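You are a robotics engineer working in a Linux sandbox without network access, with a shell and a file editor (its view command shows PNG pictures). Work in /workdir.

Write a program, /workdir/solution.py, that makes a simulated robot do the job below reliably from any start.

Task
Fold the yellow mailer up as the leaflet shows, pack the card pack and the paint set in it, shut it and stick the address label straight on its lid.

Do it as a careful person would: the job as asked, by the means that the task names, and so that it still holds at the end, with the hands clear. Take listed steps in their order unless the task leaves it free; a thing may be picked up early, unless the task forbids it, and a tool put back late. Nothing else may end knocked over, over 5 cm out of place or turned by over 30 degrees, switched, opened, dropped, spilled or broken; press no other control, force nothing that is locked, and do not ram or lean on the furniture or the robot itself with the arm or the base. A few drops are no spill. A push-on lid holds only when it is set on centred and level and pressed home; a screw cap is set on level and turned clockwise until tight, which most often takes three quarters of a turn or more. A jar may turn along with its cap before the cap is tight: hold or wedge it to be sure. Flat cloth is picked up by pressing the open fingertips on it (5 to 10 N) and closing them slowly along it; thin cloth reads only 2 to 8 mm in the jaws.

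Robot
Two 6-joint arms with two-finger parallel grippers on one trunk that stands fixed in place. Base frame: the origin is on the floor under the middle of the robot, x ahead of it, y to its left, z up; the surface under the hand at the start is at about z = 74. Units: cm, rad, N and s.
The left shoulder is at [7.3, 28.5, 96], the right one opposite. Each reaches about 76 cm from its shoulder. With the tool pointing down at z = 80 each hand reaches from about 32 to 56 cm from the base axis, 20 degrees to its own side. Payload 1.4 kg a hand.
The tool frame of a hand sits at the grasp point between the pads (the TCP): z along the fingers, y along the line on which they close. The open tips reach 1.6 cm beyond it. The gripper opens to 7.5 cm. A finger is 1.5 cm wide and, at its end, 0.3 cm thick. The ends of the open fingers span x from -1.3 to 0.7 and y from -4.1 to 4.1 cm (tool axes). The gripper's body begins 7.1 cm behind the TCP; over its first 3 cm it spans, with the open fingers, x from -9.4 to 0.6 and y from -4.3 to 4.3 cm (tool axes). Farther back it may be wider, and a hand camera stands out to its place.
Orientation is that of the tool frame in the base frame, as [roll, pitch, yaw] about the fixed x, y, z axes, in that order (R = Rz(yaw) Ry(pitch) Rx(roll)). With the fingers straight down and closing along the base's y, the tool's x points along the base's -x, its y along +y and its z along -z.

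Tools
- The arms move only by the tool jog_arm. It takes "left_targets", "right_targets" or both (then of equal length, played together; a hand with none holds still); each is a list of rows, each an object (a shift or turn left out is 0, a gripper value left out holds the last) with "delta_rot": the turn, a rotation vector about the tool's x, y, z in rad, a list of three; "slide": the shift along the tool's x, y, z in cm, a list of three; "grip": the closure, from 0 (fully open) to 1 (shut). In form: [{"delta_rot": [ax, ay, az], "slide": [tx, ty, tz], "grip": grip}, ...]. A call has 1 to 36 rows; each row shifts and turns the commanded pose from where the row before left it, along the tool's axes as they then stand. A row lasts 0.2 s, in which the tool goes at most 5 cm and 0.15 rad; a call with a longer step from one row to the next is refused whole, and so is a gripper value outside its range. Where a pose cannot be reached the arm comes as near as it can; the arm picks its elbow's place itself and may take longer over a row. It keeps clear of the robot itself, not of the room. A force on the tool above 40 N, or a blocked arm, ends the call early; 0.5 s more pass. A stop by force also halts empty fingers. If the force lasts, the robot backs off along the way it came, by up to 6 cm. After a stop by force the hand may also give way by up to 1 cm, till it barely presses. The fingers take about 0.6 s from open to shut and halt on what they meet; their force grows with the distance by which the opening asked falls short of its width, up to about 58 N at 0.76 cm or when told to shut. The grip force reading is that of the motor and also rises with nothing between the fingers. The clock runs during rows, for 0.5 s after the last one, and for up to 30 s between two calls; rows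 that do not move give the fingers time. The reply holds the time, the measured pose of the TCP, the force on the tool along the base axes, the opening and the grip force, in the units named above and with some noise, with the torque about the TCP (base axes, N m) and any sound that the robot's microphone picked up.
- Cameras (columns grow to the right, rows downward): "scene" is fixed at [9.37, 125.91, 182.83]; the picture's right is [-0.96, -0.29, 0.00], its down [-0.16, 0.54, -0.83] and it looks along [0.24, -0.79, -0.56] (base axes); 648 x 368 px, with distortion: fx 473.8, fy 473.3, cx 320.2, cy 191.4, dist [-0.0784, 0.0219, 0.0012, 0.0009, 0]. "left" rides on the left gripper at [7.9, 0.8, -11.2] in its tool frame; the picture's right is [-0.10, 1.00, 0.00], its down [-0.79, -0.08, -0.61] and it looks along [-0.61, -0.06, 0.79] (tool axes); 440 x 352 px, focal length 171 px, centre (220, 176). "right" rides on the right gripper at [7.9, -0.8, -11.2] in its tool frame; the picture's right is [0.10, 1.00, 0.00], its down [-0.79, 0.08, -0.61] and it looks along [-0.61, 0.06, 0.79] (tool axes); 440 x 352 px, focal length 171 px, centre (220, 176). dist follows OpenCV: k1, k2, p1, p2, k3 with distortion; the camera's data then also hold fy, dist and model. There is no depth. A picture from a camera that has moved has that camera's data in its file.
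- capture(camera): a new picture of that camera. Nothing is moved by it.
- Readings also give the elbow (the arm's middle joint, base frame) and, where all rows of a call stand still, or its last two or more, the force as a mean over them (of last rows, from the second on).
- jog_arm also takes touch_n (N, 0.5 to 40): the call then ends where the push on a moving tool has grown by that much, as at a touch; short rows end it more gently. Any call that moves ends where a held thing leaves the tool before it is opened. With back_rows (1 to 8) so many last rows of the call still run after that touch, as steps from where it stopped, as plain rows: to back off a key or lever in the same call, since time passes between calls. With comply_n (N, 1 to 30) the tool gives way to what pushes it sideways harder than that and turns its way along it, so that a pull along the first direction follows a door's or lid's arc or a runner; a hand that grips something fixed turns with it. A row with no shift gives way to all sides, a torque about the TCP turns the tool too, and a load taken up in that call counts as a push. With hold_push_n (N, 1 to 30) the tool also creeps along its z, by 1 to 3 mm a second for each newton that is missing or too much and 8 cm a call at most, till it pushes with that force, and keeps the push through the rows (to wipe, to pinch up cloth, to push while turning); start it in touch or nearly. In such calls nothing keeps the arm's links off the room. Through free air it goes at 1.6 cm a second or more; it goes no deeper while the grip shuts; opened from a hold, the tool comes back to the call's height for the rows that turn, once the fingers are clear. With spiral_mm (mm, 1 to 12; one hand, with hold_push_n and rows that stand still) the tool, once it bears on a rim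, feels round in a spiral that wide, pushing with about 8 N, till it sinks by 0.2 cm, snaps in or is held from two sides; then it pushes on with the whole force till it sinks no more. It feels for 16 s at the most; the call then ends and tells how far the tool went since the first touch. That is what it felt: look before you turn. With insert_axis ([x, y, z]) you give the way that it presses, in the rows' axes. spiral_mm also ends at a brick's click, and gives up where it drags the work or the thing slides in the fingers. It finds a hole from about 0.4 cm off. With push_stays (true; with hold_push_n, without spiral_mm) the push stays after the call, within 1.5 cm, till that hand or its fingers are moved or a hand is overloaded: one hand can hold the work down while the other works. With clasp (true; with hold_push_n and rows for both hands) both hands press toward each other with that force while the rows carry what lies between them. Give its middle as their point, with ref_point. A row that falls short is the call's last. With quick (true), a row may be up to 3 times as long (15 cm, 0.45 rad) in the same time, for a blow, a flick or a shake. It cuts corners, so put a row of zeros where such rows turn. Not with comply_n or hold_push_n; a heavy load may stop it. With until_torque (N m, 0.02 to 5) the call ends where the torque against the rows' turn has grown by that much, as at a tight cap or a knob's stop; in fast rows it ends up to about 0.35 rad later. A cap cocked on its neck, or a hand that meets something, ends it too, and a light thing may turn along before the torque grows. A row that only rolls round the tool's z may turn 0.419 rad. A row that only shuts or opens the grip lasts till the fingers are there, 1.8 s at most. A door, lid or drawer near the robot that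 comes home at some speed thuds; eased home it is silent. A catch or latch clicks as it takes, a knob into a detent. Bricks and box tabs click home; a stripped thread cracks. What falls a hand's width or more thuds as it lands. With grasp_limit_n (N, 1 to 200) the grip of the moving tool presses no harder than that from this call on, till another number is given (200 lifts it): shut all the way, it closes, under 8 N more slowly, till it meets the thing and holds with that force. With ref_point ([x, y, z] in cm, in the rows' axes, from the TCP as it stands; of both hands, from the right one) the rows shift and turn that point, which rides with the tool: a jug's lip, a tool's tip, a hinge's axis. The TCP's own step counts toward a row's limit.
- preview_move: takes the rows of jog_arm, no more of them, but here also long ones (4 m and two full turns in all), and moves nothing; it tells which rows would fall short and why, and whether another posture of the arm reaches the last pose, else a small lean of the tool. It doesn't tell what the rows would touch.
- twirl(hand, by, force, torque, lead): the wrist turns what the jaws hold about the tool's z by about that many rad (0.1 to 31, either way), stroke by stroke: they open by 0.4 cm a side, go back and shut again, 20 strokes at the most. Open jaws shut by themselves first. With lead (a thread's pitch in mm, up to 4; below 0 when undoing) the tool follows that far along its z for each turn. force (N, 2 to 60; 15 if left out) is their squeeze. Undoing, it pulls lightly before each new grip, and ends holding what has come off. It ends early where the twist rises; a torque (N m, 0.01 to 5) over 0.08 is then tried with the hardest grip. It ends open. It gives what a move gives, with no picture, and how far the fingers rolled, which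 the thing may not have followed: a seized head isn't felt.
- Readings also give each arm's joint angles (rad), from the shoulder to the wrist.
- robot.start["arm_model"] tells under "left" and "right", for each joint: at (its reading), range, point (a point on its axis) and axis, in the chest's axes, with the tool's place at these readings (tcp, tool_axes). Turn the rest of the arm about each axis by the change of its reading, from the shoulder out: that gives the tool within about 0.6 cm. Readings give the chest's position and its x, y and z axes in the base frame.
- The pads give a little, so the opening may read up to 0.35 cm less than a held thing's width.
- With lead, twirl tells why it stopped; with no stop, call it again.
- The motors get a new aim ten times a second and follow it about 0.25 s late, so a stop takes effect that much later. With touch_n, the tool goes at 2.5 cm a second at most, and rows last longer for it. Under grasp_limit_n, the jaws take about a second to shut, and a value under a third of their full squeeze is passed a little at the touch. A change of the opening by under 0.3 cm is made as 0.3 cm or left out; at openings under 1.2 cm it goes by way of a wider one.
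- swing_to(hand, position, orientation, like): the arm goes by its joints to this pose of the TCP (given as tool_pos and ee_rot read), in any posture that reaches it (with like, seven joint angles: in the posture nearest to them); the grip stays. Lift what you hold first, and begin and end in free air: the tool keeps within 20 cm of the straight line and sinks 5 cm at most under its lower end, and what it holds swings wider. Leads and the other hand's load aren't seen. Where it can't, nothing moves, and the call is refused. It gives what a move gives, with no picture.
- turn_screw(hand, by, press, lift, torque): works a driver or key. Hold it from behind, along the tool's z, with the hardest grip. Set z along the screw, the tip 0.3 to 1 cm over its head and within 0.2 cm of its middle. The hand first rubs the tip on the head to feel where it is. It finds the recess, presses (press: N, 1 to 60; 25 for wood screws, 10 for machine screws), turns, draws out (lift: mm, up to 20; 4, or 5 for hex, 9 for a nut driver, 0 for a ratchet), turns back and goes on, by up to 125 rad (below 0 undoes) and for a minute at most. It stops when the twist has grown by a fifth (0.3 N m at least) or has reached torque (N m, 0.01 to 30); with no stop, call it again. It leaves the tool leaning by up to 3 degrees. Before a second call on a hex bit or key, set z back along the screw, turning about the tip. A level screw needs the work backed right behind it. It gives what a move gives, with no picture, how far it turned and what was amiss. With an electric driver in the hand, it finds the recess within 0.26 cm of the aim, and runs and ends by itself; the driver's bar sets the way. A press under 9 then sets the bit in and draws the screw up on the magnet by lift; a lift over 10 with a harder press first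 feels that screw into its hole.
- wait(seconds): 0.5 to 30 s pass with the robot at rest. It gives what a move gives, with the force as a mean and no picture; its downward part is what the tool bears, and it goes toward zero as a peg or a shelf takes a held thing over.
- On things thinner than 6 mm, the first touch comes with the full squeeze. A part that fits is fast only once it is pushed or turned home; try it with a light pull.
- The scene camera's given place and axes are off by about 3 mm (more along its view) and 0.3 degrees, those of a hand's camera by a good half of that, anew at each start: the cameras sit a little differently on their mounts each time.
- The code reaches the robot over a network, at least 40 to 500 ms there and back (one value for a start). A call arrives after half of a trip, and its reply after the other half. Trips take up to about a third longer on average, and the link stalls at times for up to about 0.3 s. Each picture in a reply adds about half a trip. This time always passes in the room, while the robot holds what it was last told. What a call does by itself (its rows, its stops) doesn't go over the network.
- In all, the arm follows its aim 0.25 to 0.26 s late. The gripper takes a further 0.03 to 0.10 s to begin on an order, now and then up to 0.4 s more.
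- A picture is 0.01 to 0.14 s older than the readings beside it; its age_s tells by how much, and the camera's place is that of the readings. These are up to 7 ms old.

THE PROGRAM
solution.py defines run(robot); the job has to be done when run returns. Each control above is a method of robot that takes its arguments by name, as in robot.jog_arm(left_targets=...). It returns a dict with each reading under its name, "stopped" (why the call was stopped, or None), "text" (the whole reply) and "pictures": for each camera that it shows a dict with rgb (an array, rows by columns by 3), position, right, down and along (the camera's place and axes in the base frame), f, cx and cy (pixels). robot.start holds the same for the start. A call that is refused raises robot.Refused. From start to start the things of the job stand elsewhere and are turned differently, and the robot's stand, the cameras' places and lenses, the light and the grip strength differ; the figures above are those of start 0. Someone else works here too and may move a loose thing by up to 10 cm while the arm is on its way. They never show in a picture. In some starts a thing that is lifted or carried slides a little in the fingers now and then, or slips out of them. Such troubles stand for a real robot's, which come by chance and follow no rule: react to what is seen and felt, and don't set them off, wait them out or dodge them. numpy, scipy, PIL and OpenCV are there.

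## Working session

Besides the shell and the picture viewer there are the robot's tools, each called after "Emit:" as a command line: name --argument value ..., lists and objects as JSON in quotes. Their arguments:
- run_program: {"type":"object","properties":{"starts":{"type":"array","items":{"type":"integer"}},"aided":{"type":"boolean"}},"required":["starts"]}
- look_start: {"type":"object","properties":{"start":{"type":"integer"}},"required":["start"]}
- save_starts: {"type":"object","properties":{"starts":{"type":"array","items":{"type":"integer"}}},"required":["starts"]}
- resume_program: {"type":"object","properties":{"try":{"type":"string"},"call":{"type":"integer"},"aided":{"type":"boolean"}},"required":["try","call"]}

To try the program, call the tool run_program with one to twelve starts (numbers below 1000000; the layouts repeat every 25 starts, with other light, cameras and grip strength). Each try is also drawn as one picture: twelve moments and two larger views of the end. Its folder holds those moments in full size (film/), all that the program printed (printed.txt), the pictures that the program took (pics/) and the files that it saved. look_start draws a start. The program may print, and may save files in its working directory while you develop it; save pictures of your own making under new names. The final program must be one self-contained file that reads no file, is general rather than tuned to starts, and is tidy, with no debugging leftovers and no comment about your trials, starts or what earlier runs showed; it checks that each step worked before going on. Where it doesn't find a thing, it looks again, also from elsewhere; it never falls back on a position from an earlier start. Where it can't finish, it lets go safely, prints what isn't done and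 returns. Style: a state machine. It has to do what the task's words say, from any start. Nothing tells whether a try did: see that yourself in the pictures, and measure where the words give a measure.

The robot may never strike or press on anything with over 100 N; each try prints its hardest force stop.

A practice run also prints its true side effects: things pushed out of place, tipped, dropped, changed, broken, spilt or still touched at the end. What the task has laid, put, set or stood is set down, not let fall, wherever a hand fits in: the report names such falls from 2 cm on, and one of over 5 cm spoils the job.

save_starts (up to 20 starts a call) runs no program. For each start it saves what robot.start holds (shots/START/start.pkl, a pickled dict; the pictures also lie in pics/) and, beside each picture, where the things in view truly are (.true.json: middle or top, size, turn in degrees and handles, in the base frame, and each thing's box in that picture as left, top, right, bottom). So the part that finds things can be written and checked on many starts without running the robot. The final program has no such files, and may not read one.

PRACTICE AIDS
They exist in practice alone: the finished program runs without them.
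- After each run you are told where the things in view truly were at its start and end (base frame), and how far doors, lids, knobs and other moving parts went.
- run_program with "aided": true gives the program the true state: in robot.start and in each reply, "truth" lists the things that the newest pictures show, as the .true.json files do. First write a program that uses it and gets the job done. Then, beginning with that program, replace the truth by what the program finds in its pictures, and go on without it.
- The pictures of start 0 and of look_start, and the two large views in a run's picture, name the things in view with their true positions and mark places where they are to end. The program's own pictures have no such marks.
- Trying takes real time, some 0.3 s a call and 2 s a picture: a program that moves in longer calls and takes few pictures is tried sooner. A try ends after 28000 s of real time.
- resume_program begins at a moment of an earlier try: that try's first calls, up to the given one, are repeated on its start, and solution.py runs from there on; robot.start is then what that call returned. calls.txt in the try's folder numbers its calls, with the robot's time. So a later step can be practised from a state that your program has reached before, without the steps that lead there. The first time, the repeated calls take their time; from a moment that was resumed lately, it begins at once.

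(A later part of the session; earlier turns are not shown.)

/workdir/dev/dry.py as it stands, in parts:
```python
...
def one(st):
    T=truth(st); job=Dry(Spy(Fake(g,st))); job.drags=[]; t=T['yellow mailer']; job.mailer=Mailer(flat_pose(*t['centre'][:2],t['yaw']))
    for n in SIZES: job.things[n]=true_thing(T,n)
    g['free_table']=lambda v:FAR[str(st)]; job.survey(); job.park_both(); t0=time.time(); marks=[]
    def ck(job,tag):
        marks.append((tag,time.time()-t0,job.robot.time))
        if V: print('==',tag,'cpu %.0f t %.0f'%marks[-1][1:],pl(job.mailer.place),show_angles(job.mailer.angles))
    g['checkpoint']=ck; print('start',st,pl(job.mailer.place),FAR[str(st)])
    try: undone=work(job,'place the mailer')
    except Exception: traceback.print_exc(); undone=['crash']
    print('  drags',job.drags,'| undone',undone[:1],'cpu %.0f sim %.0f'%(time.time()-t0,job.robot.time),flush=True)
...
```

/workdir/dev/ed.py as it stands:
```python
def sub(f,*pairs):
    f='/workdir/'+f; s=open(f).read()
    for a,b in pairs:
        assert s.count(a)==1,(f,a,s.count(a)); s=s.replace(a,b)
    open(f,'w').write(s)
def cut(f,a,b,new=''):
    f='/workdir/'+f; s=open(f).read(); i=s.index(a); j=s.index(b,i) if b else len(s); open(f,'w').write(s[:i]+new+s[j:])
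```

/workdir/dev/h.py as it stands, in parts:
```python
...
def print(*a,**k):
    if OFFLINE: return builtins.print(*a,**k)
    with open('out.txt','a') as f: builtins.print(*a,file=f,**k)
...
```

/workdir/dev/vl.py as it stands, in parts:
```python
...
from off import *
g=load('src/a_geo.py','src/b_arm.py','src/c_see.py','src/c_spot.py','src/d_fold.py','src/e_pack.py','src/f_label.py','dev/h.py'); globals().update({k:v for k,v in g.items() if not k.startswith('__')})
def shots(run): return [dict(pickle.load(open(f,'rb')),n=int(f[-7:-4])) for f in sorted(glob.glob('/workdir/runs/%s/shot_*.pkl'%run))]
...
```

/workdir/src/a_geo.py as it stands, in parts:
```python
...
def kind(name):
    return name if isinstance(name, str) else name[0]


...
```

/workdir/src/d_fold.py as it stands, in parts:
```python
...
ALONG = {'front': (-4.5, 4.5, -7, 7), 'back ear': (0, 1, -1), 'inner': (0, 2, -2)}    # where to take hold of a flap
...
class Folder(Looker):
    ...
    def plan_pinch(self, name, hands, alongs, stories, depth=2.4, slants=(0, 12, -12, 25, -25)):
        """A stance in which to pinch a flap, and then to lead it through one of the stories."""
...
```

```bash
cd /workdir/dev; (timeout 570 python3 dry.py 0 2 3 4 5 6 7 8 9 10 11 12 > /tmp/d1.txt 2>&1 &  timeout 570 python3 dry.py 13 14 15 16 17 18 19 20 21 22 23 24 > /tmp/d2.txt 2>&1; wait); cat /tmp/d1.txt /tmp/d2.txt | cut -c1-220
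```

```text
Traceback (most recent call last):
  File "/workdir/dev/dry.py", line 26, in one
    try: undone=work(job,'place the mailer')
                ~~~~^^^^^^^^^^^^^^^^^^^^^^^^
  File "sol", line 2193, in work
    action(job, *arguments)
    ~~~~~~^^^^^^^^^^^^^^^^^
  File "sol", line 2336, in act
    checkpoint(job,name); st.action(job,*a)
                          ~~~~~~~~~^^^^^^^^
  File "sol", line 1915, in place_mailer
    self.drag(self.slide_path(goal))
    ~~~~~~~~~^^^^^^^^^^^^^^^^^^^^^^^
  File "/workdir/dev/dry.py", line 17, in drag
    Job.drag(s,path); s.drags.append(pl(s.mailer.place)+''.join(' '+short(n) for n in HANDLES if s.angle(n)>10))
    ~~~~~~~~^^^^^^^^
  File "sol", line 1925, in drag
    way = self.imagine(self.mailer.but({name: FLIPPED}) if flat else self.mailer, self.plan_drag, name, path)
  File "sol", line 2355, in _im
    try: return _imagine(self,*a)
                ~~~~~~~~^^^^^^^^^
  File "sol", line 1457, in imagine
    return plan(*arguments)
  File "sol", line 1450, in plan_drag
    way = self.plan_pinch(name, self.hands.values(), ALONG[kind(name)][:2], [[{'place': M} for M in path[:n]] for n in counts])
  File "sol", line 1341, in plan_pinch
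    return self.choose(ways, ['table', name], 'pinch a flap')
           ~~~~~~~~~~~^^^^^^^^^^^^^^^^^^^^^^^^^^^^^^^^^^^^^^^
  File "sol", line 2362, in _ch
    if QUIET or IMAGINING: return _choose(self,ways,touching,what,partner)
                                  ~~~~~~~^^^^^^^^^^^^^^^^^^^^^^^^^^^^^^^^^
  File "sol", line 1237, in choose
    poses = np.array([[key[0] for key in way.keys] for way in mine])
ValueError: setting an array element with a sequence. The requested array has an inhomogeneous shape after 1 dimensions. The detected shape was (400,) + inhomogeneous part.
start 0 45.9 -10.2 -168 [29.0, 79.0]
  drags [] | undone ['crash'] cpu 1 sim 7
Traceback (most recent call last):
  File "/workdir/dev/dry.py", line 26, in one
    try: undone=work(job,'place the mailer')
                ~~~~^^^^^^^^^^^^^^^^^^^^^^^^
  File "sol", line 2193, in work
    action(job, *arguments)
    ~~~~~~^^^^^^^^^^^^^^^^^
  File "sol", line 2336, in act
    checkpoint(job,name); st.action(job,*a)
                          ~~~~~~~~~^^^^^^^^
  File "sol", line 1915, in place_mailer
    self.drag(self.slide_path(goal))
    ~~~~~~~~~^^^^^^^^^^^^^^^^^^^^^^^
  File "/workdir/dev/dry.py", line 17, in drag
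    Job.drag(s,path); s.drags.append(pl(s.mailer.place)+''.join(' '+short(n) for n in HANDLES if s.angle(n)>10))
    ~~~~~~~~^^^^^^^^
  File "sol", line 1925, in drag
    way = self.imagine(self.mailer.but({name: FLIPPED}) if flat else self.mailer, self.plan_drag, name, path)
  File "sol", line 2355, in _im
    try: return _imagine(self,*a)
                ~~~~~~~~^^^^^^^^^
  File "sol", line 1457, in imagine
    return plan(*arguments)
  File "sol", line 1450, in plan_drag
    way = self.plan_pinch(name, self.hands.values(), ALONG[kind(name)][:2], [[{'place': M} for M in path[:n]] for n in counts])
  File "sol", line 1341, in plan_pinch
    return self.choose(ways, ['table', name], 'pinch a flap')
           ~~~~~~~~~~~^^^^^^^^^^^^^^^^^^^^^^^^^^^^^^^^^^^^^^^
  File "sol", line 2362, in _ch
    if QUIET or IMAGINING: return _choose(self,ways,touching,what,partner)
                                  ~~~~~~~^^^^^^^^^^^^^^^^^^^^^^^^^^^^^^^^^
  File "sol", line 1237, in choose
    poses = np.array([[key[0] for key in way.keys] for way in mine])
ValueError: setting an array element with a sequence. The requested array has an inhomogeneous shape after 1 dimensions. The detected shape was (300,) + inhomogeneous part.
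start 2 48.1 -11.2 -112 [29.0, 81.0]
  drags [] | undone ['crash'] cpu 1 sim 6
Traceback (most recent call last):
  File "/workdir/dev/dry.py", line 26, in one
    try: undone=work(job,'place the mailer')
                ~~~~^^^^^^^^^^^^^^^^^^^^^^^^
  File "sol", line 2193, in work
    action(job, *arguments)
    ~~~~~~^^^^^^^^^^^^^^^^^
  File "sol", line 2336, in act
    checkpoint(job,name); st.action(job,*a)
                          ~~~~~~~~~^^^^^^^^
  File "sol", line 1915, in place_mailer
    self.drag(self.slide_path(goal))
    ~~~~~~~~~^^^^^^^^^^^^^^^^^^^^^^^
  File "/workdir/dev/dry.py", line 17, in drag
    Job.drag(s,path); s.drags.append(pl(s.mailer.place)+''.join(' '+short(n) for n in HANDLES if s.angle(n)>10))
    ~~~~~~~~^^^^^^^^
  File "sol", line 1925, in drag
    way = self.imagine(self.mailer.but({name: FLIPPED}) if flat else self.mailer, self.plan_drag, name, path)
  File "sol", line 2355, in _im
    try: return _imagine(self,*a)
                ~~~~~~~~^^^^^^^^^
  File "sol", line 1457, in imagine
    return plan(*arguments)
  File "sol", line 1450, in plan_drag
    way = self.plan_pinch(name, self.hands.values(), ALONG[kind(name)][:2], [[{'place': M} for M in path[:n]] for n in counts])
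  File "sol", line 1341, in plan_pinch
    return self.choose(ways, ['table', name], 'pinch a flap')
           ~~~~~~~~~~~^^^^^^^^^^^^^^^^^^^^^^^^^^^^^^^^^^^^^^^
  File "sol", line 2362, in _ch
    if QUIET or IMAGINING: return _choose(self,ways,touching,what,partner)
                                  ~~~~~~~^^^^^^^^^^^^^^^^^^^^^^^^^^^^^^^^^
  File "sol", line 1237, in choose
    poses = np.array([[key[0] for key in way.keys] for way in mine])
ValueError: setting an array element with a sequence. The requested array has an inhomogeneous shape after 1 dimensions. The detected shape was (300,) + inhomogeneous part.
start 3 36.5 -7.1 -32 [20.0, 67.0]
  drags [] | undone ['crash'] cpu 1 sim 7
start 4 36.9 -1.1 -111 [23.0, 70.0]
Could not stick the label on: no room to take the label.
Could not stick the label on: no flap to drag the mailer by.
Could not stick the label on: no room to take the label.
Could not stick the label on: no flap to drag the mailer by.
Could not stick the label on: no room to take the label.
  drags ['39.0 3.0 -90 fr'] | undone ['stick the label on'] cpu 22 sim 656
Traceback (most recent call last):
  File "/workdir/dev/dry.py", line 26, in one
    try: undone=work(job,'place the mailer')
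                ~~~~^^^^^^^^^^^^^^^^^^^^^^^^
  File "sol", line 2193, in work
    action(job, *arguments)
    ~~~~~~^^^^^^^^^^^^^^^^^
  File "sol", line 2336, in act
    checkpoint(job,name); st.action(job,*a)
                          ~~~~~~~~~^^^^^^^^
  File "sol", line 1915, in place_mailer
    self.drag(self.slide_path(goal))
    ~~~~~~~~~^^^^^^^^^^^^^^^^^^^^^^^
  File "/workdir/dev/dry.py", line 17, in drag
    Job.drag(s,path); s.drags.append(pl(s.mailer.place)+''.join(' '+short(n) for n in HANDLES if s.angle(n)>10))
    ~~~~~~~~^^^^^^^^
  File "sol", line 1925, in drag
    way = self.imagine(self.mailer.but({name: FLIPPED}) if flat else self.mailer, self.plan_drag, name, path)
  File "sol", line 2355, in _im
    try: return _imagine(self,*a)
                ~~~~~~~~^^^^^^^^^
  File "sol", line 1457, in imagine
    return plan(*arguments)
  File "sol", line 1450, in plan_drag
    way = self.plan_pinch(name, self.hands.values(), ALONG[kind(name)][:2], [[{'place': M} for M in path[:n]] for n in counts])
  File "sol", line 1341, in plan_pinch
    return self.choose(ways, ['table', name], 'pinch a flap')
           ~~~~~~~~~~~^^^^^^^^^^^^^^^^^^^^^^^^^^^^^^^^^^^^^^^
  File "sol", line 2362, in _ch
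    if QUIET or IMAGINING: return _choose(self,ways,touching,what,partner)
                                  ~~~~~~~^^^^^^^^^^^^^^^^^^^^^^^^^^^^^^^^^
  File "sol", line 1237, in choose
    poses = np.array([[key[0] for key in way.keys] for way in mine])
ValueError: setting an array element with a sequence. The requested array has an inhomogeneous shape after 1 dimensions. The detected shape was (200,) + inhomogeneous part.
start 5 43.7 -10.3 -114 [28.0, 77.0]
  drags [] | undone ['crash'] cpu 1 sim 7
Traceback (most recent call last):
  File "/workdir/dev/dry.py", line 26, in one
    try: undone=work(job,'place the mailer')
                ~~~~^^^^^^^^^^^^^^^^^^^^^^^^
  File "sol", line 2193, in work
    action(job, *arguments)
    ~~~~~~^^^^^^^^^^^^^^^^^
  File "sol", line 2336, in act
    checkpoint(job,name); st.action(job,*a)
                          ~~~~~~~~~^^^^^^^^
  File "sol", line 1915, in place_mailer
    self.drag(self.slide_path(goal))
    ~~~~~~~~~^^^^^^^^^^^^^^^^^^^^^^^
  File "/workdir/dev/dry.py", line 17, in drag
    Job.drag(s,path); s.drags.append(pl(s.mailer.place)+''.join(' '+short(n) for n in HANDLES if s.angle(n)>10))
    ~~~~~~~~^^^^^^^^
  File "sol", line 1925, in drag
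    way = self.imagine(self.mailer.but({name: FLIPPED}) if flat else self.mailer, self.plan_drag, name, path)
  File "sol", line 2355, in _im
    try: return _imagine(self,*a)
                ~~~~~~~~^^^^^^^^^
  File "sol", line 1457, in imagine
    return plan(*arguments)
  File "sol", line 1450, in plan_drag
    way = self.plan_pinch(name, self.hands.values(), ALONG[kind(name)][:2], [[{'place': M} for M in path[:n]] for n in counts])
  File "sol", line 1341, in plan_pinch
    return self.choose(ways, ['table', name], 'pinch a flap')
           ~~~~~~~~~~~^^^^^^^^^^^^^^^^^^^^^^^^^^^^^^^^^^^^^^^
  File "sol", line 2362, in _ch
    if QUIET or IMAGINING: return _choose(self,ways,touching,what,partner)
                                  ~~~~~~~^^^^^^^^^^^^^^^^^^^^^^^^^^^^^^^^^
  File "sol", line 1237, in choose
    poses = np.array([[key[0] for key in way.keys] for way in mine])
ValueError: setting an array element with a sequence. The requested array has an inhomogeneous shape after 1 dimensions. The detected shape was (200,) + inhomogeneous part.
start 6 39.2 -15.2 -58 [24.0, 81.0]
  drags [] | undone ['crash'] cpu 1 sim 7
Traceback (most recent call last):
  File "/workdir/dev/dry.py", line 26, in one
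    try: undone=work(job,'place the mailer')
                ~~~~^^^^^^^^^^^^^^^^^^^^^^^^
  File "sol", line 2193, in work
    action(job, *arguments)
    ~~~~~~^^^^^^^^^^^^^^^^^
  File "sol", line 2336, in act
    checkpoint(job,name); st.action(job,*a)
                          ~~~~~~~~~^^^^^^^^
  File "sol", line 1915, in place_mailer
    self.drag(self.slide_path(goal))
    ~~~~~~~~~^^^^^^^^^^^^^^^^^^^^^^^
  File "/workdir/dev/dry.py", line 17, in drag
    Job.drag(s,path); s.drags.append(pl(s.mailer.place)+''.join(' '+short(n) for n in HANDLES if s.angle(n)>10))
    ~~~~~~~~^^^^^^^^
  File "sol", line 1925, in drag
    way = self.imagine(self.mailer.but({name: FLIPPED}) if flat else self.mailer, self.plan_drag, name, path)
  File "sol", line 2355, in _im
    try: return _imagine(self,*a)
                ~~~~~~~~^^^^^^^^^
  File "sol", line 1457, in imagine
    return plan(*arguments)
  File "sol", line 1450, in plan_drag
    way = self.plan_pinch(name, self.hands.values(), ALONG[kind(name)][:2], [[{'place': M} for M in path[:n]] for n in counts])
  File "sol", line 1341, in plan_pinch
    return self.choose(ways, ['table', name], 'pinch a flap')
           ~~~~~~~~~~~^^^^^^^^^^^^^^^^^^^^^^^^^^^^^^^^^^^^^^^
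  File "sol", line 2362, in _ch
    if QUIET or IMAGINING: return _choose(self,ways,touching,what,partner)
                                  ~~~~~~~^^^^^^^^^^^^^^^^^^^^^^^^^^^^^^^^^
  File "sol", line 1237, in choose
    poses = np.array([[key[0] for key in way.keys] for way in mine])
ValueError: setting an array element with a sequence. The requested array has an inhomogeneous shape after 1 dimensions. The detected shape was (200,) + inhomogeneous part.
start 7 40.0 -17.0 -70 [29.0, 77.0]
  drags [] | undone ['crash'] cpu 1 sim 7
Traceback (most recent call last):
  File "/workdir/dev/dry.py", line 26, in one
    try: undone=work(job,'place the mailer')
                ~~~~^^^^^^^^^^^^^^^^^^^^^^^^
  File "sol", line 2193, in work
    action(job, *arguments)
    ~~~~~~^^^^^^^^^^^^^^^^^
  File "sol", line 2336, in act
    checkpoint(job,name); st.action(job,*a)
                          ~~~~~~~~~^^^^^^^^
  File "sol", line 1915, in place_mailer
    self.drag(self.slide_path(goal))
    ~~~~~~~~~^^^^^^^^^^^^^^^^^^^^^^^
  File "/workdir/dev/dry.py", line 17, in drag
    Job.drag(s,path); s.drags.append(pl(s.mailer.place)+''.join(' '+short(n) for n in HANDLES if s.angle(n)>10))
    ~~~~~~~~^^^^^^^^
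  File "sol", line 1925, in drag
    way = self.imagine(self.mailer.but({name: FLIPPED}) if flat else self.mailer, self.plan_drag, name, path)
  File "sol", line 2355, in _im
    try: return _imagine(self,*a)
                ~~~~~~~~^^^^^^^^^
  File "sol", line 1457, in imagine
    return plan(*arguments)
  File "sol", line 1450, in plan_drag
    way = self.plan_pinch(name, self.hands.values(), ALONG[kind(name)][:2], [[{'place': M} for M in path[:n]] for n in counts])
  File "sol", line 1341, in plan_pinch
    return self.choose(ways, ['table', name], 'pinch a flap')
           ~~~~~~~~~~~^^^^^^^^^^^^^^^^^^^^^^^^^^^^^^^^^^^^^^^
  File "sol", line 2362, in _ch
    if QUIET or IMAGINING: return _choose(self,ways,touching,what,partner)
                                  ~~~~~~~^^^^^^^^^^^^^^^^^^^^^^^^^^^^^^^^^
  File "sol", line 1237, in choose
    poses = np.array([[key[0] for key in way.keys] for way in mine])
ValueError: setting an array element with a sequence. The requested array has an inhomogeneous shape after 1 dimensions. The detected shape was (200,) + inhomogeneous part.
start 8 39.2 3.2 -128 [19.0, 70.0]
  drags [] | undone ['crash'] cpu 1 sim 6
Traceback (most recent call last):
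  File "/workdir/dev/dry.py", line 26, in one
    try: undone=work(job,'place the mailer')
                ~~~~^^^^^^^^^^^^^^^^^^^^^^^^
  File "sol", line 2193, in work
    action(job, *arguments)
    ~~~~~~^^^^^^^^^^^^^^^^^
  File "sol", line 2336, in act
    checkpoint(job,name); st.action(job,*a)
                          ~~~~~~~~~^^^^^^^^
  File "sol", line 1915, in place_mailer
    self.drag(self.slide_path(goal))
    ~~~~~~~~~^^^^^^^^^^^^^^^^^^^^^^^
  File "/workdir/dev/dry.py", line 17, in drag
    Job.drag(s,path); s.drags.append(pl(s.mailer.place)+''.join(' '+short(n) for n in HANDLES if s.angle(n)>10))
    ~~~~~~~~^^^^^^^^
  File "sol", line 1925, in drag
    way = self.imagine(self.mailer.but({name: FLIPPED}) if flat else self.mailer, self.plan_drag, name, path)
  File "sol", line 2355, in _im
    try: return _imagine(self,*a)
                ~~~~~~~~^^^^^^^^^
  File "sol", line 1457, in imagine
    return plan(*arguments)
  File "sol", line 1450, in plan_drag
    way = self.plan_pinch(name, self.hands.values(), ALONG[kind(name)][:2], [[{'place': M} for M in path[:n]] for n in counts])
  File "sol", line 1341, in plan_pinch
    return self.choose(ways, ['table', name], 'pinch a flap')
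           ~~~~~~~~~~~^^^^^^^^^^^^^^^^^^^^^^^^^^^^^^^^^^^^^^^
  File "sol", line 2362, in _ch
    if QUIET or IMAGINING: return _choose(self,ways,touching,what,partner)
                                  ~~~~~~~^^^^^^^^^^^^^^^^^^^^^^^^^^^^^^^^^
  File "sol", line 1237, in choose
    poses = np.array([[key[0] for key in way.keys] for way in mine])
ValueError: setting an array element with a sequence. The requested array has an inhomogeneous shape after 1 dimensions. The detected shape was (200,) + inhomogeneous part.
< truncated lines 294-462 >
...(s,path); s.drags.append(pl(s.mailer.place)+''.join(' '+short(n) for n in HANDLES if s.angle(n)>10))
    ~~~~~~~~^^^^^^^^
  File "sol", line 1925, in drag
    way = self.imagine(self.mailer.but({name: FLIPPED}) if flat else self.mailer, self.plan_drag, name, path)
  File "sol", line 2355, in _im
    try: return _imagine(self,*a)
                ~~~~~~~~^^^^^^^^^
  File "sol", line 1457, in imagine
    return plan(*arguments)
  File "sol", line 1450, in plan_drag
    way = self.plan_pinch(name, self.hands.values(), ALONG[kind(name)][:2], [[{'place': M} for M in path[:n]] for n in counts])
  File "sol", line 1341, in plan_pinch
    return self.choose(ways, ['table', name], 'pinch a flap')
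           ~~~~~~~~~~~^^^^^^^^^^^^^^^^^^^^^^^^^^^^^^^^^^^^^^^
  File "sol", line 2362, in _ch
    if QUIET or IMAGINING: return _choose(self,ways,touching,what,partner)
                                  ~~~~~~~^^^^^^^^^^^^^^^^^^^^^^^^^^^^^^^^^
  File "sol", line 1237, in choose
    poses = np.array([[key[0] for key in way.keys] for way in mine])
ValueError: setting an array element with a sequence. The requested array has an inhomogeneous shape after 1 dimensions. The detected shape was (200,) + inhomogeneous part.
start 15 34.0 -2.0 -80 [19.0, 65.0]
  drags [] | undone ['crash'] cpu 5 sim 6
Traceback (most recent call last):
  File "/workdir/dev/dry.py", line 26, in one
    try: undone=work(job,'place the mailer')
                ~~~~^^^^^^^^^^^^^^^^^^^^^^^^
  File "sol", line 2193, in work
    action(job, *arguments)
    ~~~~~~^^^^^^^^^^^^^^^^^
  File "sol", line 2336, in act
    checkpoint(job,name); st.action(job,*a)
                          ~~~~~~~~~^^^^^^^^
  File "sol", line 1915, in place_mailer
    self.drag(self.slide_path(goal))
    ~~~~~~~~~^^^^^^^^^^^^^^^^^^^^^^^
  File "/workdir/dev/dry.py", line 17, in drag
    Job.drag(s,path); s.drags.append(pl(s.mailer.place)+''.join(' '+short(n) for n in HANDLES if s.angle(n)>10))
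    ~~~~~~~~^^^^^^^^
  File "sol", line 1925, in drag
    way = self.imagine(self.mailer.but({name: FLIPPED}) if flat else self.mailer, self.plan_drag, name, path)
  File "sol", line 2355, in _im
    try: return _imagine(self,*a)
                ~~~~~~~~^^^^^^^^^
  File "sol", line 1457, in imagine
    return plan(*arguments)
  File "sol", line 1450, in plan_drag
    way = self.plan_pinch(name, self.hands.values(), ALONG[kind(name)][:2], [[{'place': M} for M in path[:n]] for n in counts])
  File "sol", line 1341, in plan_pinch
    return self.choose(ways, ['table', name], 'pinch a flap')
           ~~~~~~~~~~~^^^^^^^^^^^^^^^^^^^^^^^^^^^^^^^^^^^^^^^
  File "sol", line 2362, in _ch
    if QUIET or IMAGINING: return _choose(self,ways,touching,what,partner)
                                  ~~~~~~~^^^^^^^^^^^^^^^^^^^^^^^^^^^^^^^^^
  File "sol", line 1237, in choose
    poses = np.array([[key[0] for key in way.keys] for way in mine])
ValueError: setting an array element with a sequence. The requested array has an inhomogeneous shape after 1 dimensions. The detected shape was (300,) + inhomogeneous part.
start 16 45.8 -15.0 -119 [23.0, 69.0]
  drags [] | undone ['crash'] cpu 1 sim 7
Traceback (most recent call last):
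  File "/workdir/dev/dry.py", line 26, in one
    try: undone=work(job,'place the mailer')
                ~~~~^^^^^^^^^^^^^^^^^^^^^^^^
  File "sol", line 2193, in work
    action(job, *arguments)
    ~~~~~~^^^^^^^^^^^^^^^^^
  File "sol", line 2336, in act
    checkpoint(job,name); st.action(job,*a)
                          ~~~~~~~~~^^^^^^^^
  File "sol", line 1915, in place_mailer
    self.drag(self.slide_path(goal))
    ~~~~~~~~~^^^^^^^^^^^^^^^^^^^^^^^
  File "/workdir/dev/dry.py", line 17, in drag
    Job.drag(s,path); s.drags.append(pl(s.mailer.place)+''.join(' '+short(n) for n in HANDLES if s.angle(n)>10))
    ~~~~~~~~^^^^^^^^
  File "sol", line 1925, in drag
    way = self.imagine(self.mailer.but({name: FLIPPED}) if flat else self.mailer, self.plan_drag, name, path)
  File "sol", line 2355, in _im
    try: return _imagine(self,*a)
                ~~~~~~~~^^^^^^^^^
  File "sol", line 1457, in imagine
    return plan(*arguments)
  File "sol", line 1450, in plan_drag
    way = self.plan_pinch(name, self.hands.values(), ALONG[kind(name)][:2], [[{'place': M} for M in path[:n]] for n in counts])
  File "sol", line 1341, in plan_pinch
    return self.choose(ways, ['table', name], 'pinch a flap')
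           ~~~~~~~~~~~^^^^^^^^^^^^^^^^^^^^^^^^^^^^^^^^^^^^^^^
  File "sol", line 2362, in _ch
    if QUIET or IMAGINING: return _choose(self,ways,touching,what,partner)
                                  ~~~~~~~^^^^^^^^^^^^^^^^^^^^^^^^^^^^^^^^^
  File "sol", line 1237, in choose
    poses = np.array([[key[0] for key in way.keys] for way in mine])
ValueError: setting an array element with a sequence. The requested array has an inhomogeneous shape after 1 dimensions. The detected shape was (200,) + inhomogeneous part.
start 17 39.6 10.6 -81 [23.0, 72.0]
  drags [] | undone ['crash'] cpu 1 sim 6
start 18 34.6 -13.4 -104 [18.0, 66.0]
Could not stand the front wall up: no free way for the right hand.
Could not raise the back wall: the back wall does not come up.
Could not raise the back wall: the back wall does not come up.
Could not raise the back wall: the back wall does not come up.
Could not raise the back wall: the back wall does not come up.
Could not raise the back wall: the back wall does not come up.
  drags ['36.0 -9.0 -90 Li'] | undone ['raise the back wall'] cpu 17 sim 1026
Traceback (most recent call last):
  File "/workdir/dev/dry.py", line 26, in one
    try: undone=work(job,'place the mailer')
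                ~~~~^^^^^^^^^^^^^^^^^^^^^^^^
  File "sol", line 2193, in work
    action(job, *arguments)
    ~~~~~~^^^^^^^^^^^^^^^^^
  File "sol", line 2336, in act
    checkpoint(job,name); st.action(job,*a)
                          ~~~~~~~~~^^^^^^^^
  File "sol", line 1915, in place_mailer
    self.drag(self.slide_path(goal))
    ~~~~~~~~~^^^^^^^^^^^^^^^^^^^^^^^
  File "/workdir/dev/dry.py", line 17, in drag
    Job.drag(s,path); s.drags.append(pl(s.mailer.place)+''.join(' '+short(n) for n in HANDLES if s.angle(n)>10))
    ~~~~~~~~^^^^^^^^
  File "sol", line 1925, in drag
    way = self.imagine(self.mailer.but({name: FLIPPED}) if flat else self.mailer, self.plan_drag, name, path)
  File "sol", line 2355, in _im
    try: return _imagine(self,*a)
                ~~~~~~~~^^^^^^^^^
  File "sol", line 1457, in imagine
    return plan(*arguments)
  File "sol", line 1450, in plan_drag
    way = self.plan_pinch(name, self.hands.values(), ALONG[kind(name)][:2], [[{'place': M} for M in path[:n]] for n in counts])
  File "sol", line 1341, in plan_pinch
    return self.choose(ways, ['table', name], 'pinch a flap')
           ~~~~~~~~~~~^^^^^^^^^^^^^^^^^^^^^^^^^^^^^^^^^^^^^^^
  File "sol", line 2362, in _ch
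    if QUIET or IMAGINING: return _choose(self,ways,touching,what,partner)
                                  ~~~~~~~^^^^^^^^^^^^^^^^^^^^^^^^^^^^^^^^^
  File "sol", line 1237, in choose
    poses = np.array([[key[0] for key in way.keys] for way in mine])
ValueError: setting an array element with a sequence. The requested array has an inhomogeneous shape after 1 dimensions. The detected shape was (200,) + inhomogeneous part.
start 19 33.5 1.6 -88 [19.0, 62.0]
  drags [] | undone ['crash'] cpu 1 sim 6
Traceback (most recent call last):
  File "/workdir/dev/dry.py", line 26, in one
    try: undone=work(job,'place the mailer')
                ~~~~^^^^^^^^^^^^^^^^^^^^^^^^
  File "sol", line 2191, in work
    job.place_mailer()
    ~~~~~~~~~~~~~~~~^^
  File "sol", line 1915, in place_mailer
    self.drag(self.slide_path(goal))
    ~~~~~~~~~^^^^^^^^^^^^^^^^^^^^^^^
  File "/workdir/dev/dry.py", line 17, in drag
    Job.drag(s,path); s.drags.append(pl(s.mailer.place)+''.join(' '+short(n) for n in HANDLES if s.angle(n)>10))
    ~~~~~~~~^^^^^^^^
  File "sol", line 1925, in drag
    way = self.imagine(self.mailer.but({name: FLIPPED}) if flat else self.mailer, self.plan_drag, name, path)
  File "sol", line 2355, in _im
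    try: return _imagine(self,*a)
                ~~~~~~~~^^^^^^^^^
  File "sol", line 1457, in imagine
    return plan(*arguments)
  File "sol", line 1450, in plan_drag
    way = self.plan_pinch(name, self.hands.values(), ALONG[kind(name)][:2], [[{'place': M} for M in path[:n]] for n in counts])
  File "sol", line 1341, in plan_pinch
    return self.choose(ways, ['table', name], 'pinch a flap')
           ~~~~~~~~~~~^^^^^^^^^^^^^^^^^^^^^^^^^^^^^^^^^^^^^^^
  File "sol", line 2362, in _ch
    if QUIET or IMAGINING: return _choose(self,ways,touching,what,partner)
                                  ~~~~~~~^^^^^^^^^^^^^^^^^^^^^^^^^^^^^^^^^
  File "sol", line 1237, in choose
    poses = np.array([[key[0] for key in way.keys] for way in mine])
ValueError: setting an array element with a sequence. The requested array has an inhomogeneous shape after 1 dimensions. The detected shape was (200,) + inhomogeneous part.
start 20 43.2 -6.2 -119 [24.0, 76.0]
Could not crease the left inner wall: no room to pinch a flap.
Could not fold the left wing: no room to hold the mailer down.
  drags ['39.0 -6.0 -95 fr', '39.0 -7.0 -90 fr Ri Li Rbe Lbe'] | undone ['crash'] cpu 44 sim 630
Traceback (most recent call last):
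  File "/workdir/dev/dry.py", line 26, in one
    try: undone=work(job,'place the mailer')
                ~~~~^^^^^^^^^^^^^^^^^^^^^^^^
  File "sol", line 2193, in work
    action(job, *arguments)
    ~~~~~~^^^^^^^^^^^^^^^^^
  File "sol", line 2336, in act
    checkpoint(job,name); st.action(job,*a)
                          ~~~~~~~~~^^^^^^^^
  File "sol", line 1915, in place_mailer
    self.drag(self.slide_path(goal))
    ~~~~~~~~~^^^^^^^^^^^^^^^^^^^^^^^
  File "/workdir/dev/dry.py", line 17, in drag
    Job.drag(s,path); s.drags.append(pl(s.mailer.place)+''.join(' '+short(n) for n in HANDLES if s.angle(n)>10))
    ~~~~~~~~^^^^^^^^
  File "sol", line 1925, in drag
    way = self.imagine(self.mailer.but({name: FLIPPED}) if flat else self.mailer, self.plan_drag, name, path)
  File "sol", line 2355, in _im
    try: return _imagine(self,*a)
                ~~~~~~~~^^^^^^^^^
  File "sol", line 1457, in imagine
    return plan(*arguments)
  File "sol", line 1450, in plan_drag
    way = self.plan_pinch(name, self.hands.values(), ALONG[kind(name)][:2], [[{'place': M} for M in path[:n]] for n in counts])
  File "sol", line 1341, in plan_pinch
    return self.choose(ways, ['table', name], 'pinch a flap')
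           ~~~~~~~~~~~^^^^^^^^^^^^^^^^^^^^^^^^^^^^^^^^^^^^^^^
  File "sol", line 2362, in _ch
    if QUIET or IMAGINING: return _choose(self,ways,touching,what,partner)
                                  ~~~~~~~^^^^^^^^^^^^^^^^^^^^^^^^^^^^^^^^^
  File "sol", line 1237, in choose
    poses = np.array([[key[0] for key in way.keys] for way in mine])
ValueError: setting an array element with a sequence. The requested array has an inhomogeneous shape after 1 dimensions. The detected shape was (200,) + inhomogeneous part.
start 21 44.4 3.1 -106 [28.0, 76.0]
  drags [] | undone ['crash'] cpu 1 sim 6
Traceback (most recent call last):
  File "/workdir/dev/dry.py", line 26, in one
    try: undone=work(job,'place the mailer')
                ~~~~^^^^^^^^^^^^^^^^^^^^^^^^
  File "sol", line 2193, in work
    action(job, *arguments)
    ~~~~~~^^^^^^^^^^^^^^^^^
  File "sol", line 2336, in act
    checkpoint(job,name); st.action(job,*a)
                          ~~~~~~~~~^^^^^^^^
  File "sol", line 1915, in place_mailer
    self.drag(self.slide_path(goal))
    ~~~~~~~~~^^^^^^^^^^^^^^^^^^^^^^^
  File "/workdir/dev/dry.py", line 17, in drag
    Job.drag(s,path); s.drags.append(pl(s.mailer.place)+''.join(' '+short(n) for n in HANDLES if s.angle(n)>10))
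    ~~~~~~~~^^^^^^^^
  File "sol", line 1925, in drag
    way = self.imagine(self.mailer.but({name: FLIPPED}) if flat else self.mailer, self.plan_drag, name, path)
  File "sol", line 2355, in _im
    try: return _imagine(self,*a)
                ~~~~~~~~^^^^^^^^^
  File "sol", line 1457, in imagine
    return plan(*arguments)
  File "sol", line 1450, in plan_drag
    way = self.plan_pinch(name, self.hands.values(), ALONG[kind(name)][:2], [[{'place': M} for M in path[:n]] for n in counts])
  File "sol", line 1341, in plan_pinch
    return self.choose(ways, ['table', name], 'pinch a flap')
           ~~~~~~~~~~~^^^^^^^^^^^^^^^^^^^^^^^^^^^^^^^^^^^^^^^
  File "sol", line 2362, in _ch
    if QUIET or IMAGINING: return _choose(self,ways,touching,what,partner)
                                  ~~~~~~~^^^^^^^^^^^^^^^^^^^^^^^^^^^^^^^^^
  File "sol", line 1237, in choose
    poses = np.array([[key[0] for key in way.keys] for way in mine])
ValueError: setting an array element with a sequence. The requested array has an inhomogeneous shape after 1 dimensions. The detected shape was (300,) + inhomogeneous part.
start 22 45.4 -14.4 -66 [35.0, 82.0]
  drags [] | undone ['crash'] cpu 1 sim 7
Traceback (most recent call last):
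  File "/workdir/dev/dry.py", line 26, in one
    try: undone=work(job,'place the mailer')
                ~~~~^^^^^^^^^^^^^^^^^^^^^^^^
  File "sol", line 2193, in work
    action(job, *arguments)
    ~~~~~~^^^^^^^^^^^^^^^^^
  File "sol", line 2336, in act
    checkpoint(job,name); st.action(job,*a)
                          ~~~~~~~~~^^^^^^^^
  File "sol", line 1915, in place_mailer
    self.drag(self.slide_path(goal))
    ~~~~~~~~~^^^^^^^^^^^^^^^^^^^^^^^
  File "/workdir/dev/dry.py", line 17, in drag
    Job.drag(s,path); s.drags.append(pl(s.mailer.place)+''.join(' '+short(n) for n in HANDLES if s.angle(n)>10))
    ~~~~~~~~^^^^^^^^
  File "sol", line 1925, in drag
    way = self.imagine(self.mailer.but({name: FLIPPED}) if flat else self.mailer, self.plan_drag, name, path)
  File "sol", line 2355, in _im
    try: return _imagine(self,*a)
                ~~~~~~~~^^^^^^^^^
  File "sol", line 1457, in imagine
    return plan(*arguments)
  File "sol", line 1450, in plan_drag
    way = self.plan_pinch(name, self.hands.values(), ALONG[kind(name)][:2], [[{'place': M} for M in path[:n]] for n in counts])
  File "sol", line 1341, in plan_pinch
    return self.choose(ways, ['table', name], 'pinch a flap')
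           ~~~~~~~~~~~^^^^^^^^^^^^^^^^^^^^^^^^^^^^^^^^^^^^^^^
  File "sol", line 2362, in _ch
    if QUIET or IMAGINING: return _choose(self,ways,touching,what,partner)
                                  ~~~~~~~^^^^^^^^^^^^^^^^^^^^^^^^^^^^^^^^^
  File "sol", line 1237, in choose
    poses = np.array([[key[0] for key in way.keys] for way in mine])
ValueError: setting an array element with a sequence. The requested array has an inhomogeneous shape after 1 dimensions. The detected shape was (300,) + inhomogeneous part.
start 23 27.9 -4.4 -97 [19.0, 69.0]
  drags [] | undone ['crash'] cpu 1 sim 6
start 24 40.6 3.6 -108 [29.0, 80.0]
  drags ['40.0 4.0 -90 fr'] | undone [] cpu 19 sim 720
```

```bash
cd /workdir/dev; python3 - <<'E'
from ed import *
sub('src/d_fold.py',("""        way = self.plan_pinch(name, self.hands.values(), ALONG[kind(name)][:2], [[{'place': M} for M in path[:n]] for n in counts])
        return way._replace(cost=way.cost + 2 * (1 - len(way.settings[-1]) / len(path)))""",
"""        stories = [[{'place': M} for M in path[:n] + path[n - 1:n] * (len(path) - n)] for n in counts]
        way = self.plan_pinch(name, self.hands.values(), ALONG[kind(name)][:2], stories)
        return way._replace(cost=way.cost + 2 * np.mean([step['place'] is not M for step, M in zip(way.settings[-1], path)]))"""))
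sub('dev/dry.py',("traceback.print_exc();","print(traceback.format_exc()[-400:]);"))
E
cat > all <<'E'
#!/bin/bash
cd /workdir/dev; A=${1:-"0 2 3 4 5 6 7 8 9 10 11 12"}; B=${2:-"1 13 14 15 16 17 18 19 20 21 22 23 24"}
(timeout 570 python3 dry.py $A > /tmp/d1.txt 2>&1 &  timeout 570 python3 dry.py $B > /tmp/d2.txt 2>&1; wait); cat /tmp/d1.txt /tmp/d2.txt | uniq -c | sed 's/^ *1 //; s/Could not //' | cut -c1-200 | head -120
E
chmod +x all; ./all
```

```text
start 0 45.9 -10.2 -168 [29.0, 79.0]
      5 raise the back wall: the back wall does not come up.
  drags ['39.0 -12.0 -85 fr'] | undone ['raise the back wall'] cpu 14 sim 1022
start 2 48.1 -11.2 -112 [29.0, 81.0]
crease the left back ear: no room to pinch a flap.
      5 raise the back wall: the back wall does not come up.
  drags ['39.0 -7.0 -95 fr', '38.0 -6.0 -75 fr Rbe Lbe'] | undone ['raise the back wall'] cpu 15 sim 1058
start 3 36.5 -7.1 -32 [20.0, 67.0]
fold the left wing: no room to hold the mailer down.
  drags ['37.0 -4.0 -90 Ri', '39.0 3.0 -90 fr Ri Li Rbe Lbe'] | undone [] cpu 31 sim 753
start 4 36.9 -1.1 -111 [23.0, 70.0]
stick the label on: no room to take the label.
stick the label on: no flap to drag the mailer by.
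stick the label on: no room to take the label.
stick the label on: no flap to drag the mailer by.
stick the label on: no room to take the label.
  drags ['39.0 3.0 -90 fr'] | undone ['stick the label on'] cpu 22 sim 656
start 5 43.7 -10.3 -114 [28.0, 77.0]
crease the left back ear: no room to pinch a flap.
      5 raise the back wall: the back wall does not come up.
  drags ['39.0 -6.0 -80 fr', '39.0 -9.0 -80 fr Rbe Lbe'] | undone ['raise the back wall'] cpu 16 sim 1052
start 6 39.2 -15.2 -58 [24.0, 81.0]
      5 raise the back wall: the back wall does not come up.
  drags ['39.0 -8.0 -85 fr'] | undone ['raise the back wall'] cpu 15 sim 1020
start 7 40.0 -17.0 -70 [29.0, 77.0]
      5 raise the back wall: the back wall does not come up.
  drags ['39.0 -8.0 -85 fr'] | undone ['raise the back wall'] cpu 15 sim 1017
start 8 39.2 3.2 -128 [19.0, 70.0]
  drags ['39.0 3.0 -90 fr'] | undone [] cpu 23 sim 729
start 9 40.5 -1.9 -127 [24.0, 72.0]
fold the left wing: no room to hold the mailer down.
  drags ['40.0 -1.0 -90 fr', '39.0 3.0 -90 fr Ri Li Rbe Lbe'] | undone [] cpu 29 sim 755
start 10 41.2 -6.3 -79 [24.0, 70.0]
crease the left back ear: no room to pinch a flap.
      5 raise the back wall: the back wall does not come up.
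  drags ['39.0 -7.0 -95 fr', '39.0 -7.0 -85 fr Rbe Lbe'] | undone ['raise the back wall'] cpu 16 sim 1043
start 11 46.0 -7.9 -119 [28.0, 68.0]
fold the left wing: no room to hold the mailer down.
  drags ['38.0 -6.0 -90 fr', '40.0 3.0 -95 fr Ri Li Rbe Lbe'] | undone [] cpu 35 sim 769
start 12 39.2 -0.8 43 [24.0, 72.0]
crease the left inner wall: no room to flip a flap.
fold the left wing: no room to hold the mailer down.
  drags ['43.0 1.0 -45 fr', '39.0 3.0 -85 fr', '40.0 1.0 -90 fr Ri Rbe Lbe', '39.0 3.0 -90 fr Ri Li Rbe Lbe'] | undone [] cpu 36 sim 804
start 1 36.7 1.4 -88 [23.0, 71.0]
fold the left wing: no room to hold the mailer down.
  drags ['39.0 -2.0 -90 Ri', '39.0 3.0 -90 fr Ri Li Rbe Lbe'] | undone [] cpu 25 sim 746
start 13 36.6 -8.9 -57 [19.0, 66.0]
      5 raise the back wall: the back wall does not come up.
  drags ['36.0 -8.0 -90 fr'] | undone ['raise the back wall'] cpu 13 sim 1019
start 14 48.9 -10.4 -113 [28.0, 75.0]
      5 raise the back wall: the back wall does not come up.
  drags ['39.0 -7.0 -85 fr'] | undone ['raise the back wall'] cpu 15 sim 1018
start 15 34.0 -2.0 -80 [19.0, 65.0]
roll the right wall over: no room to roll a side wall.
fold the left wing: no room to hold the mailer down.
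  drags ['35.0 1.0 -95 Ri', '39.0 0.0 -90 fr Li Rbe Lbe', '39.0 3.0 -90 fr Ri Li Rbe Lbe'] | undone [] cpu 34 sim 818
start 16 45.8 -15.0 -119 [23.0, 69.0]
      5 raise the back wall: the back wall does not come up.
  drags ['39.0 -11.0 -85 fr'] | undone ['raise the back wall'] cpu 15 sim 1028
start 17 39.6 10.6 -81 [23.0, 72.0]
      5 raise the back wall: the back wall does not come up.
  drags ['39.0 3.0 -100 fr'] | undone ['raise the back wall'] cpu 15 sim 1024
start 18 34.6 -13.4 -104 [18.0, 66.0]
stand the front wall up: no free way for the right hand.
      5 raise the back wall: the back wall does not come up.
  drags ['36.0 -9.0 -90 Li'] | undone ['raise the back wall'] cpu 18 sim 1026
start 19 33.5 1.6 -88 [19.0, 62.0]
fold the left wing: no room to hold the mailer down.
  drags ['40.0 1.0 -90 Ri', '39.0 3.0 -90 fr Ri Li Rbe Lbe'] | undone [] cpu 29 sim 766
start 20 43.2 -6.2 -119 [24.0, 76.0]
crease the left inner wall: no room to pinch a flap.
      5 fold the left wing: no room to hold the mailer down.
  drags ['39.0 -6.0 -95 fr', '39.0 -7.0 -90 fr Ri Li Rbe Lbe', '39.0 0.0 -90 fr Ri Li Rbe Lbe'] | undone ['fold the left wing'] cpu 138 sim 655
start 21 44.4 3.1 -106 [28.0, 76.0]
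crease the right back ear: no room to pinch a flap.
fold the right wing: no free way for the left hand.
fold the left wing: no room to hold the mailer down.
  drags ['39.0 7.0 -90 fr', '39.0 6.0 -80 fr Rbe', '39.0 3.0 -90 fr Ri Li Rbe Lbe'] | undone [] cpu 39 sim 785
start 22 45.4 -14.4 -66 [35.0, 82.0]
fold the left wing: no room to hold the mailer down.
  drags ['41.0 -2.0 -85 fr', '41.0 3.0 -90 fr Ri Li Rbe Lbe'] | undone [] cpu 31 sim 766
start 23 27.9 -4.4 -97 [19.0, 69.0]
crease the left inner wall: no room to pinch a flap.
      5 raise the back wall: the back wall does not come up.
  drags ['39.0 -9.0 -95 Ri', '39.0 -10.0 -90 fr Ri Li Rbe Lbe'] | undone ['raise the back wall'] cpu 17 sim 1048
start 24 40.6 3.6 -108 [29.0, 80.0]
  drags ['40.0 4.0 -90 fr'] | undone [] cpu 24 sim 720
```

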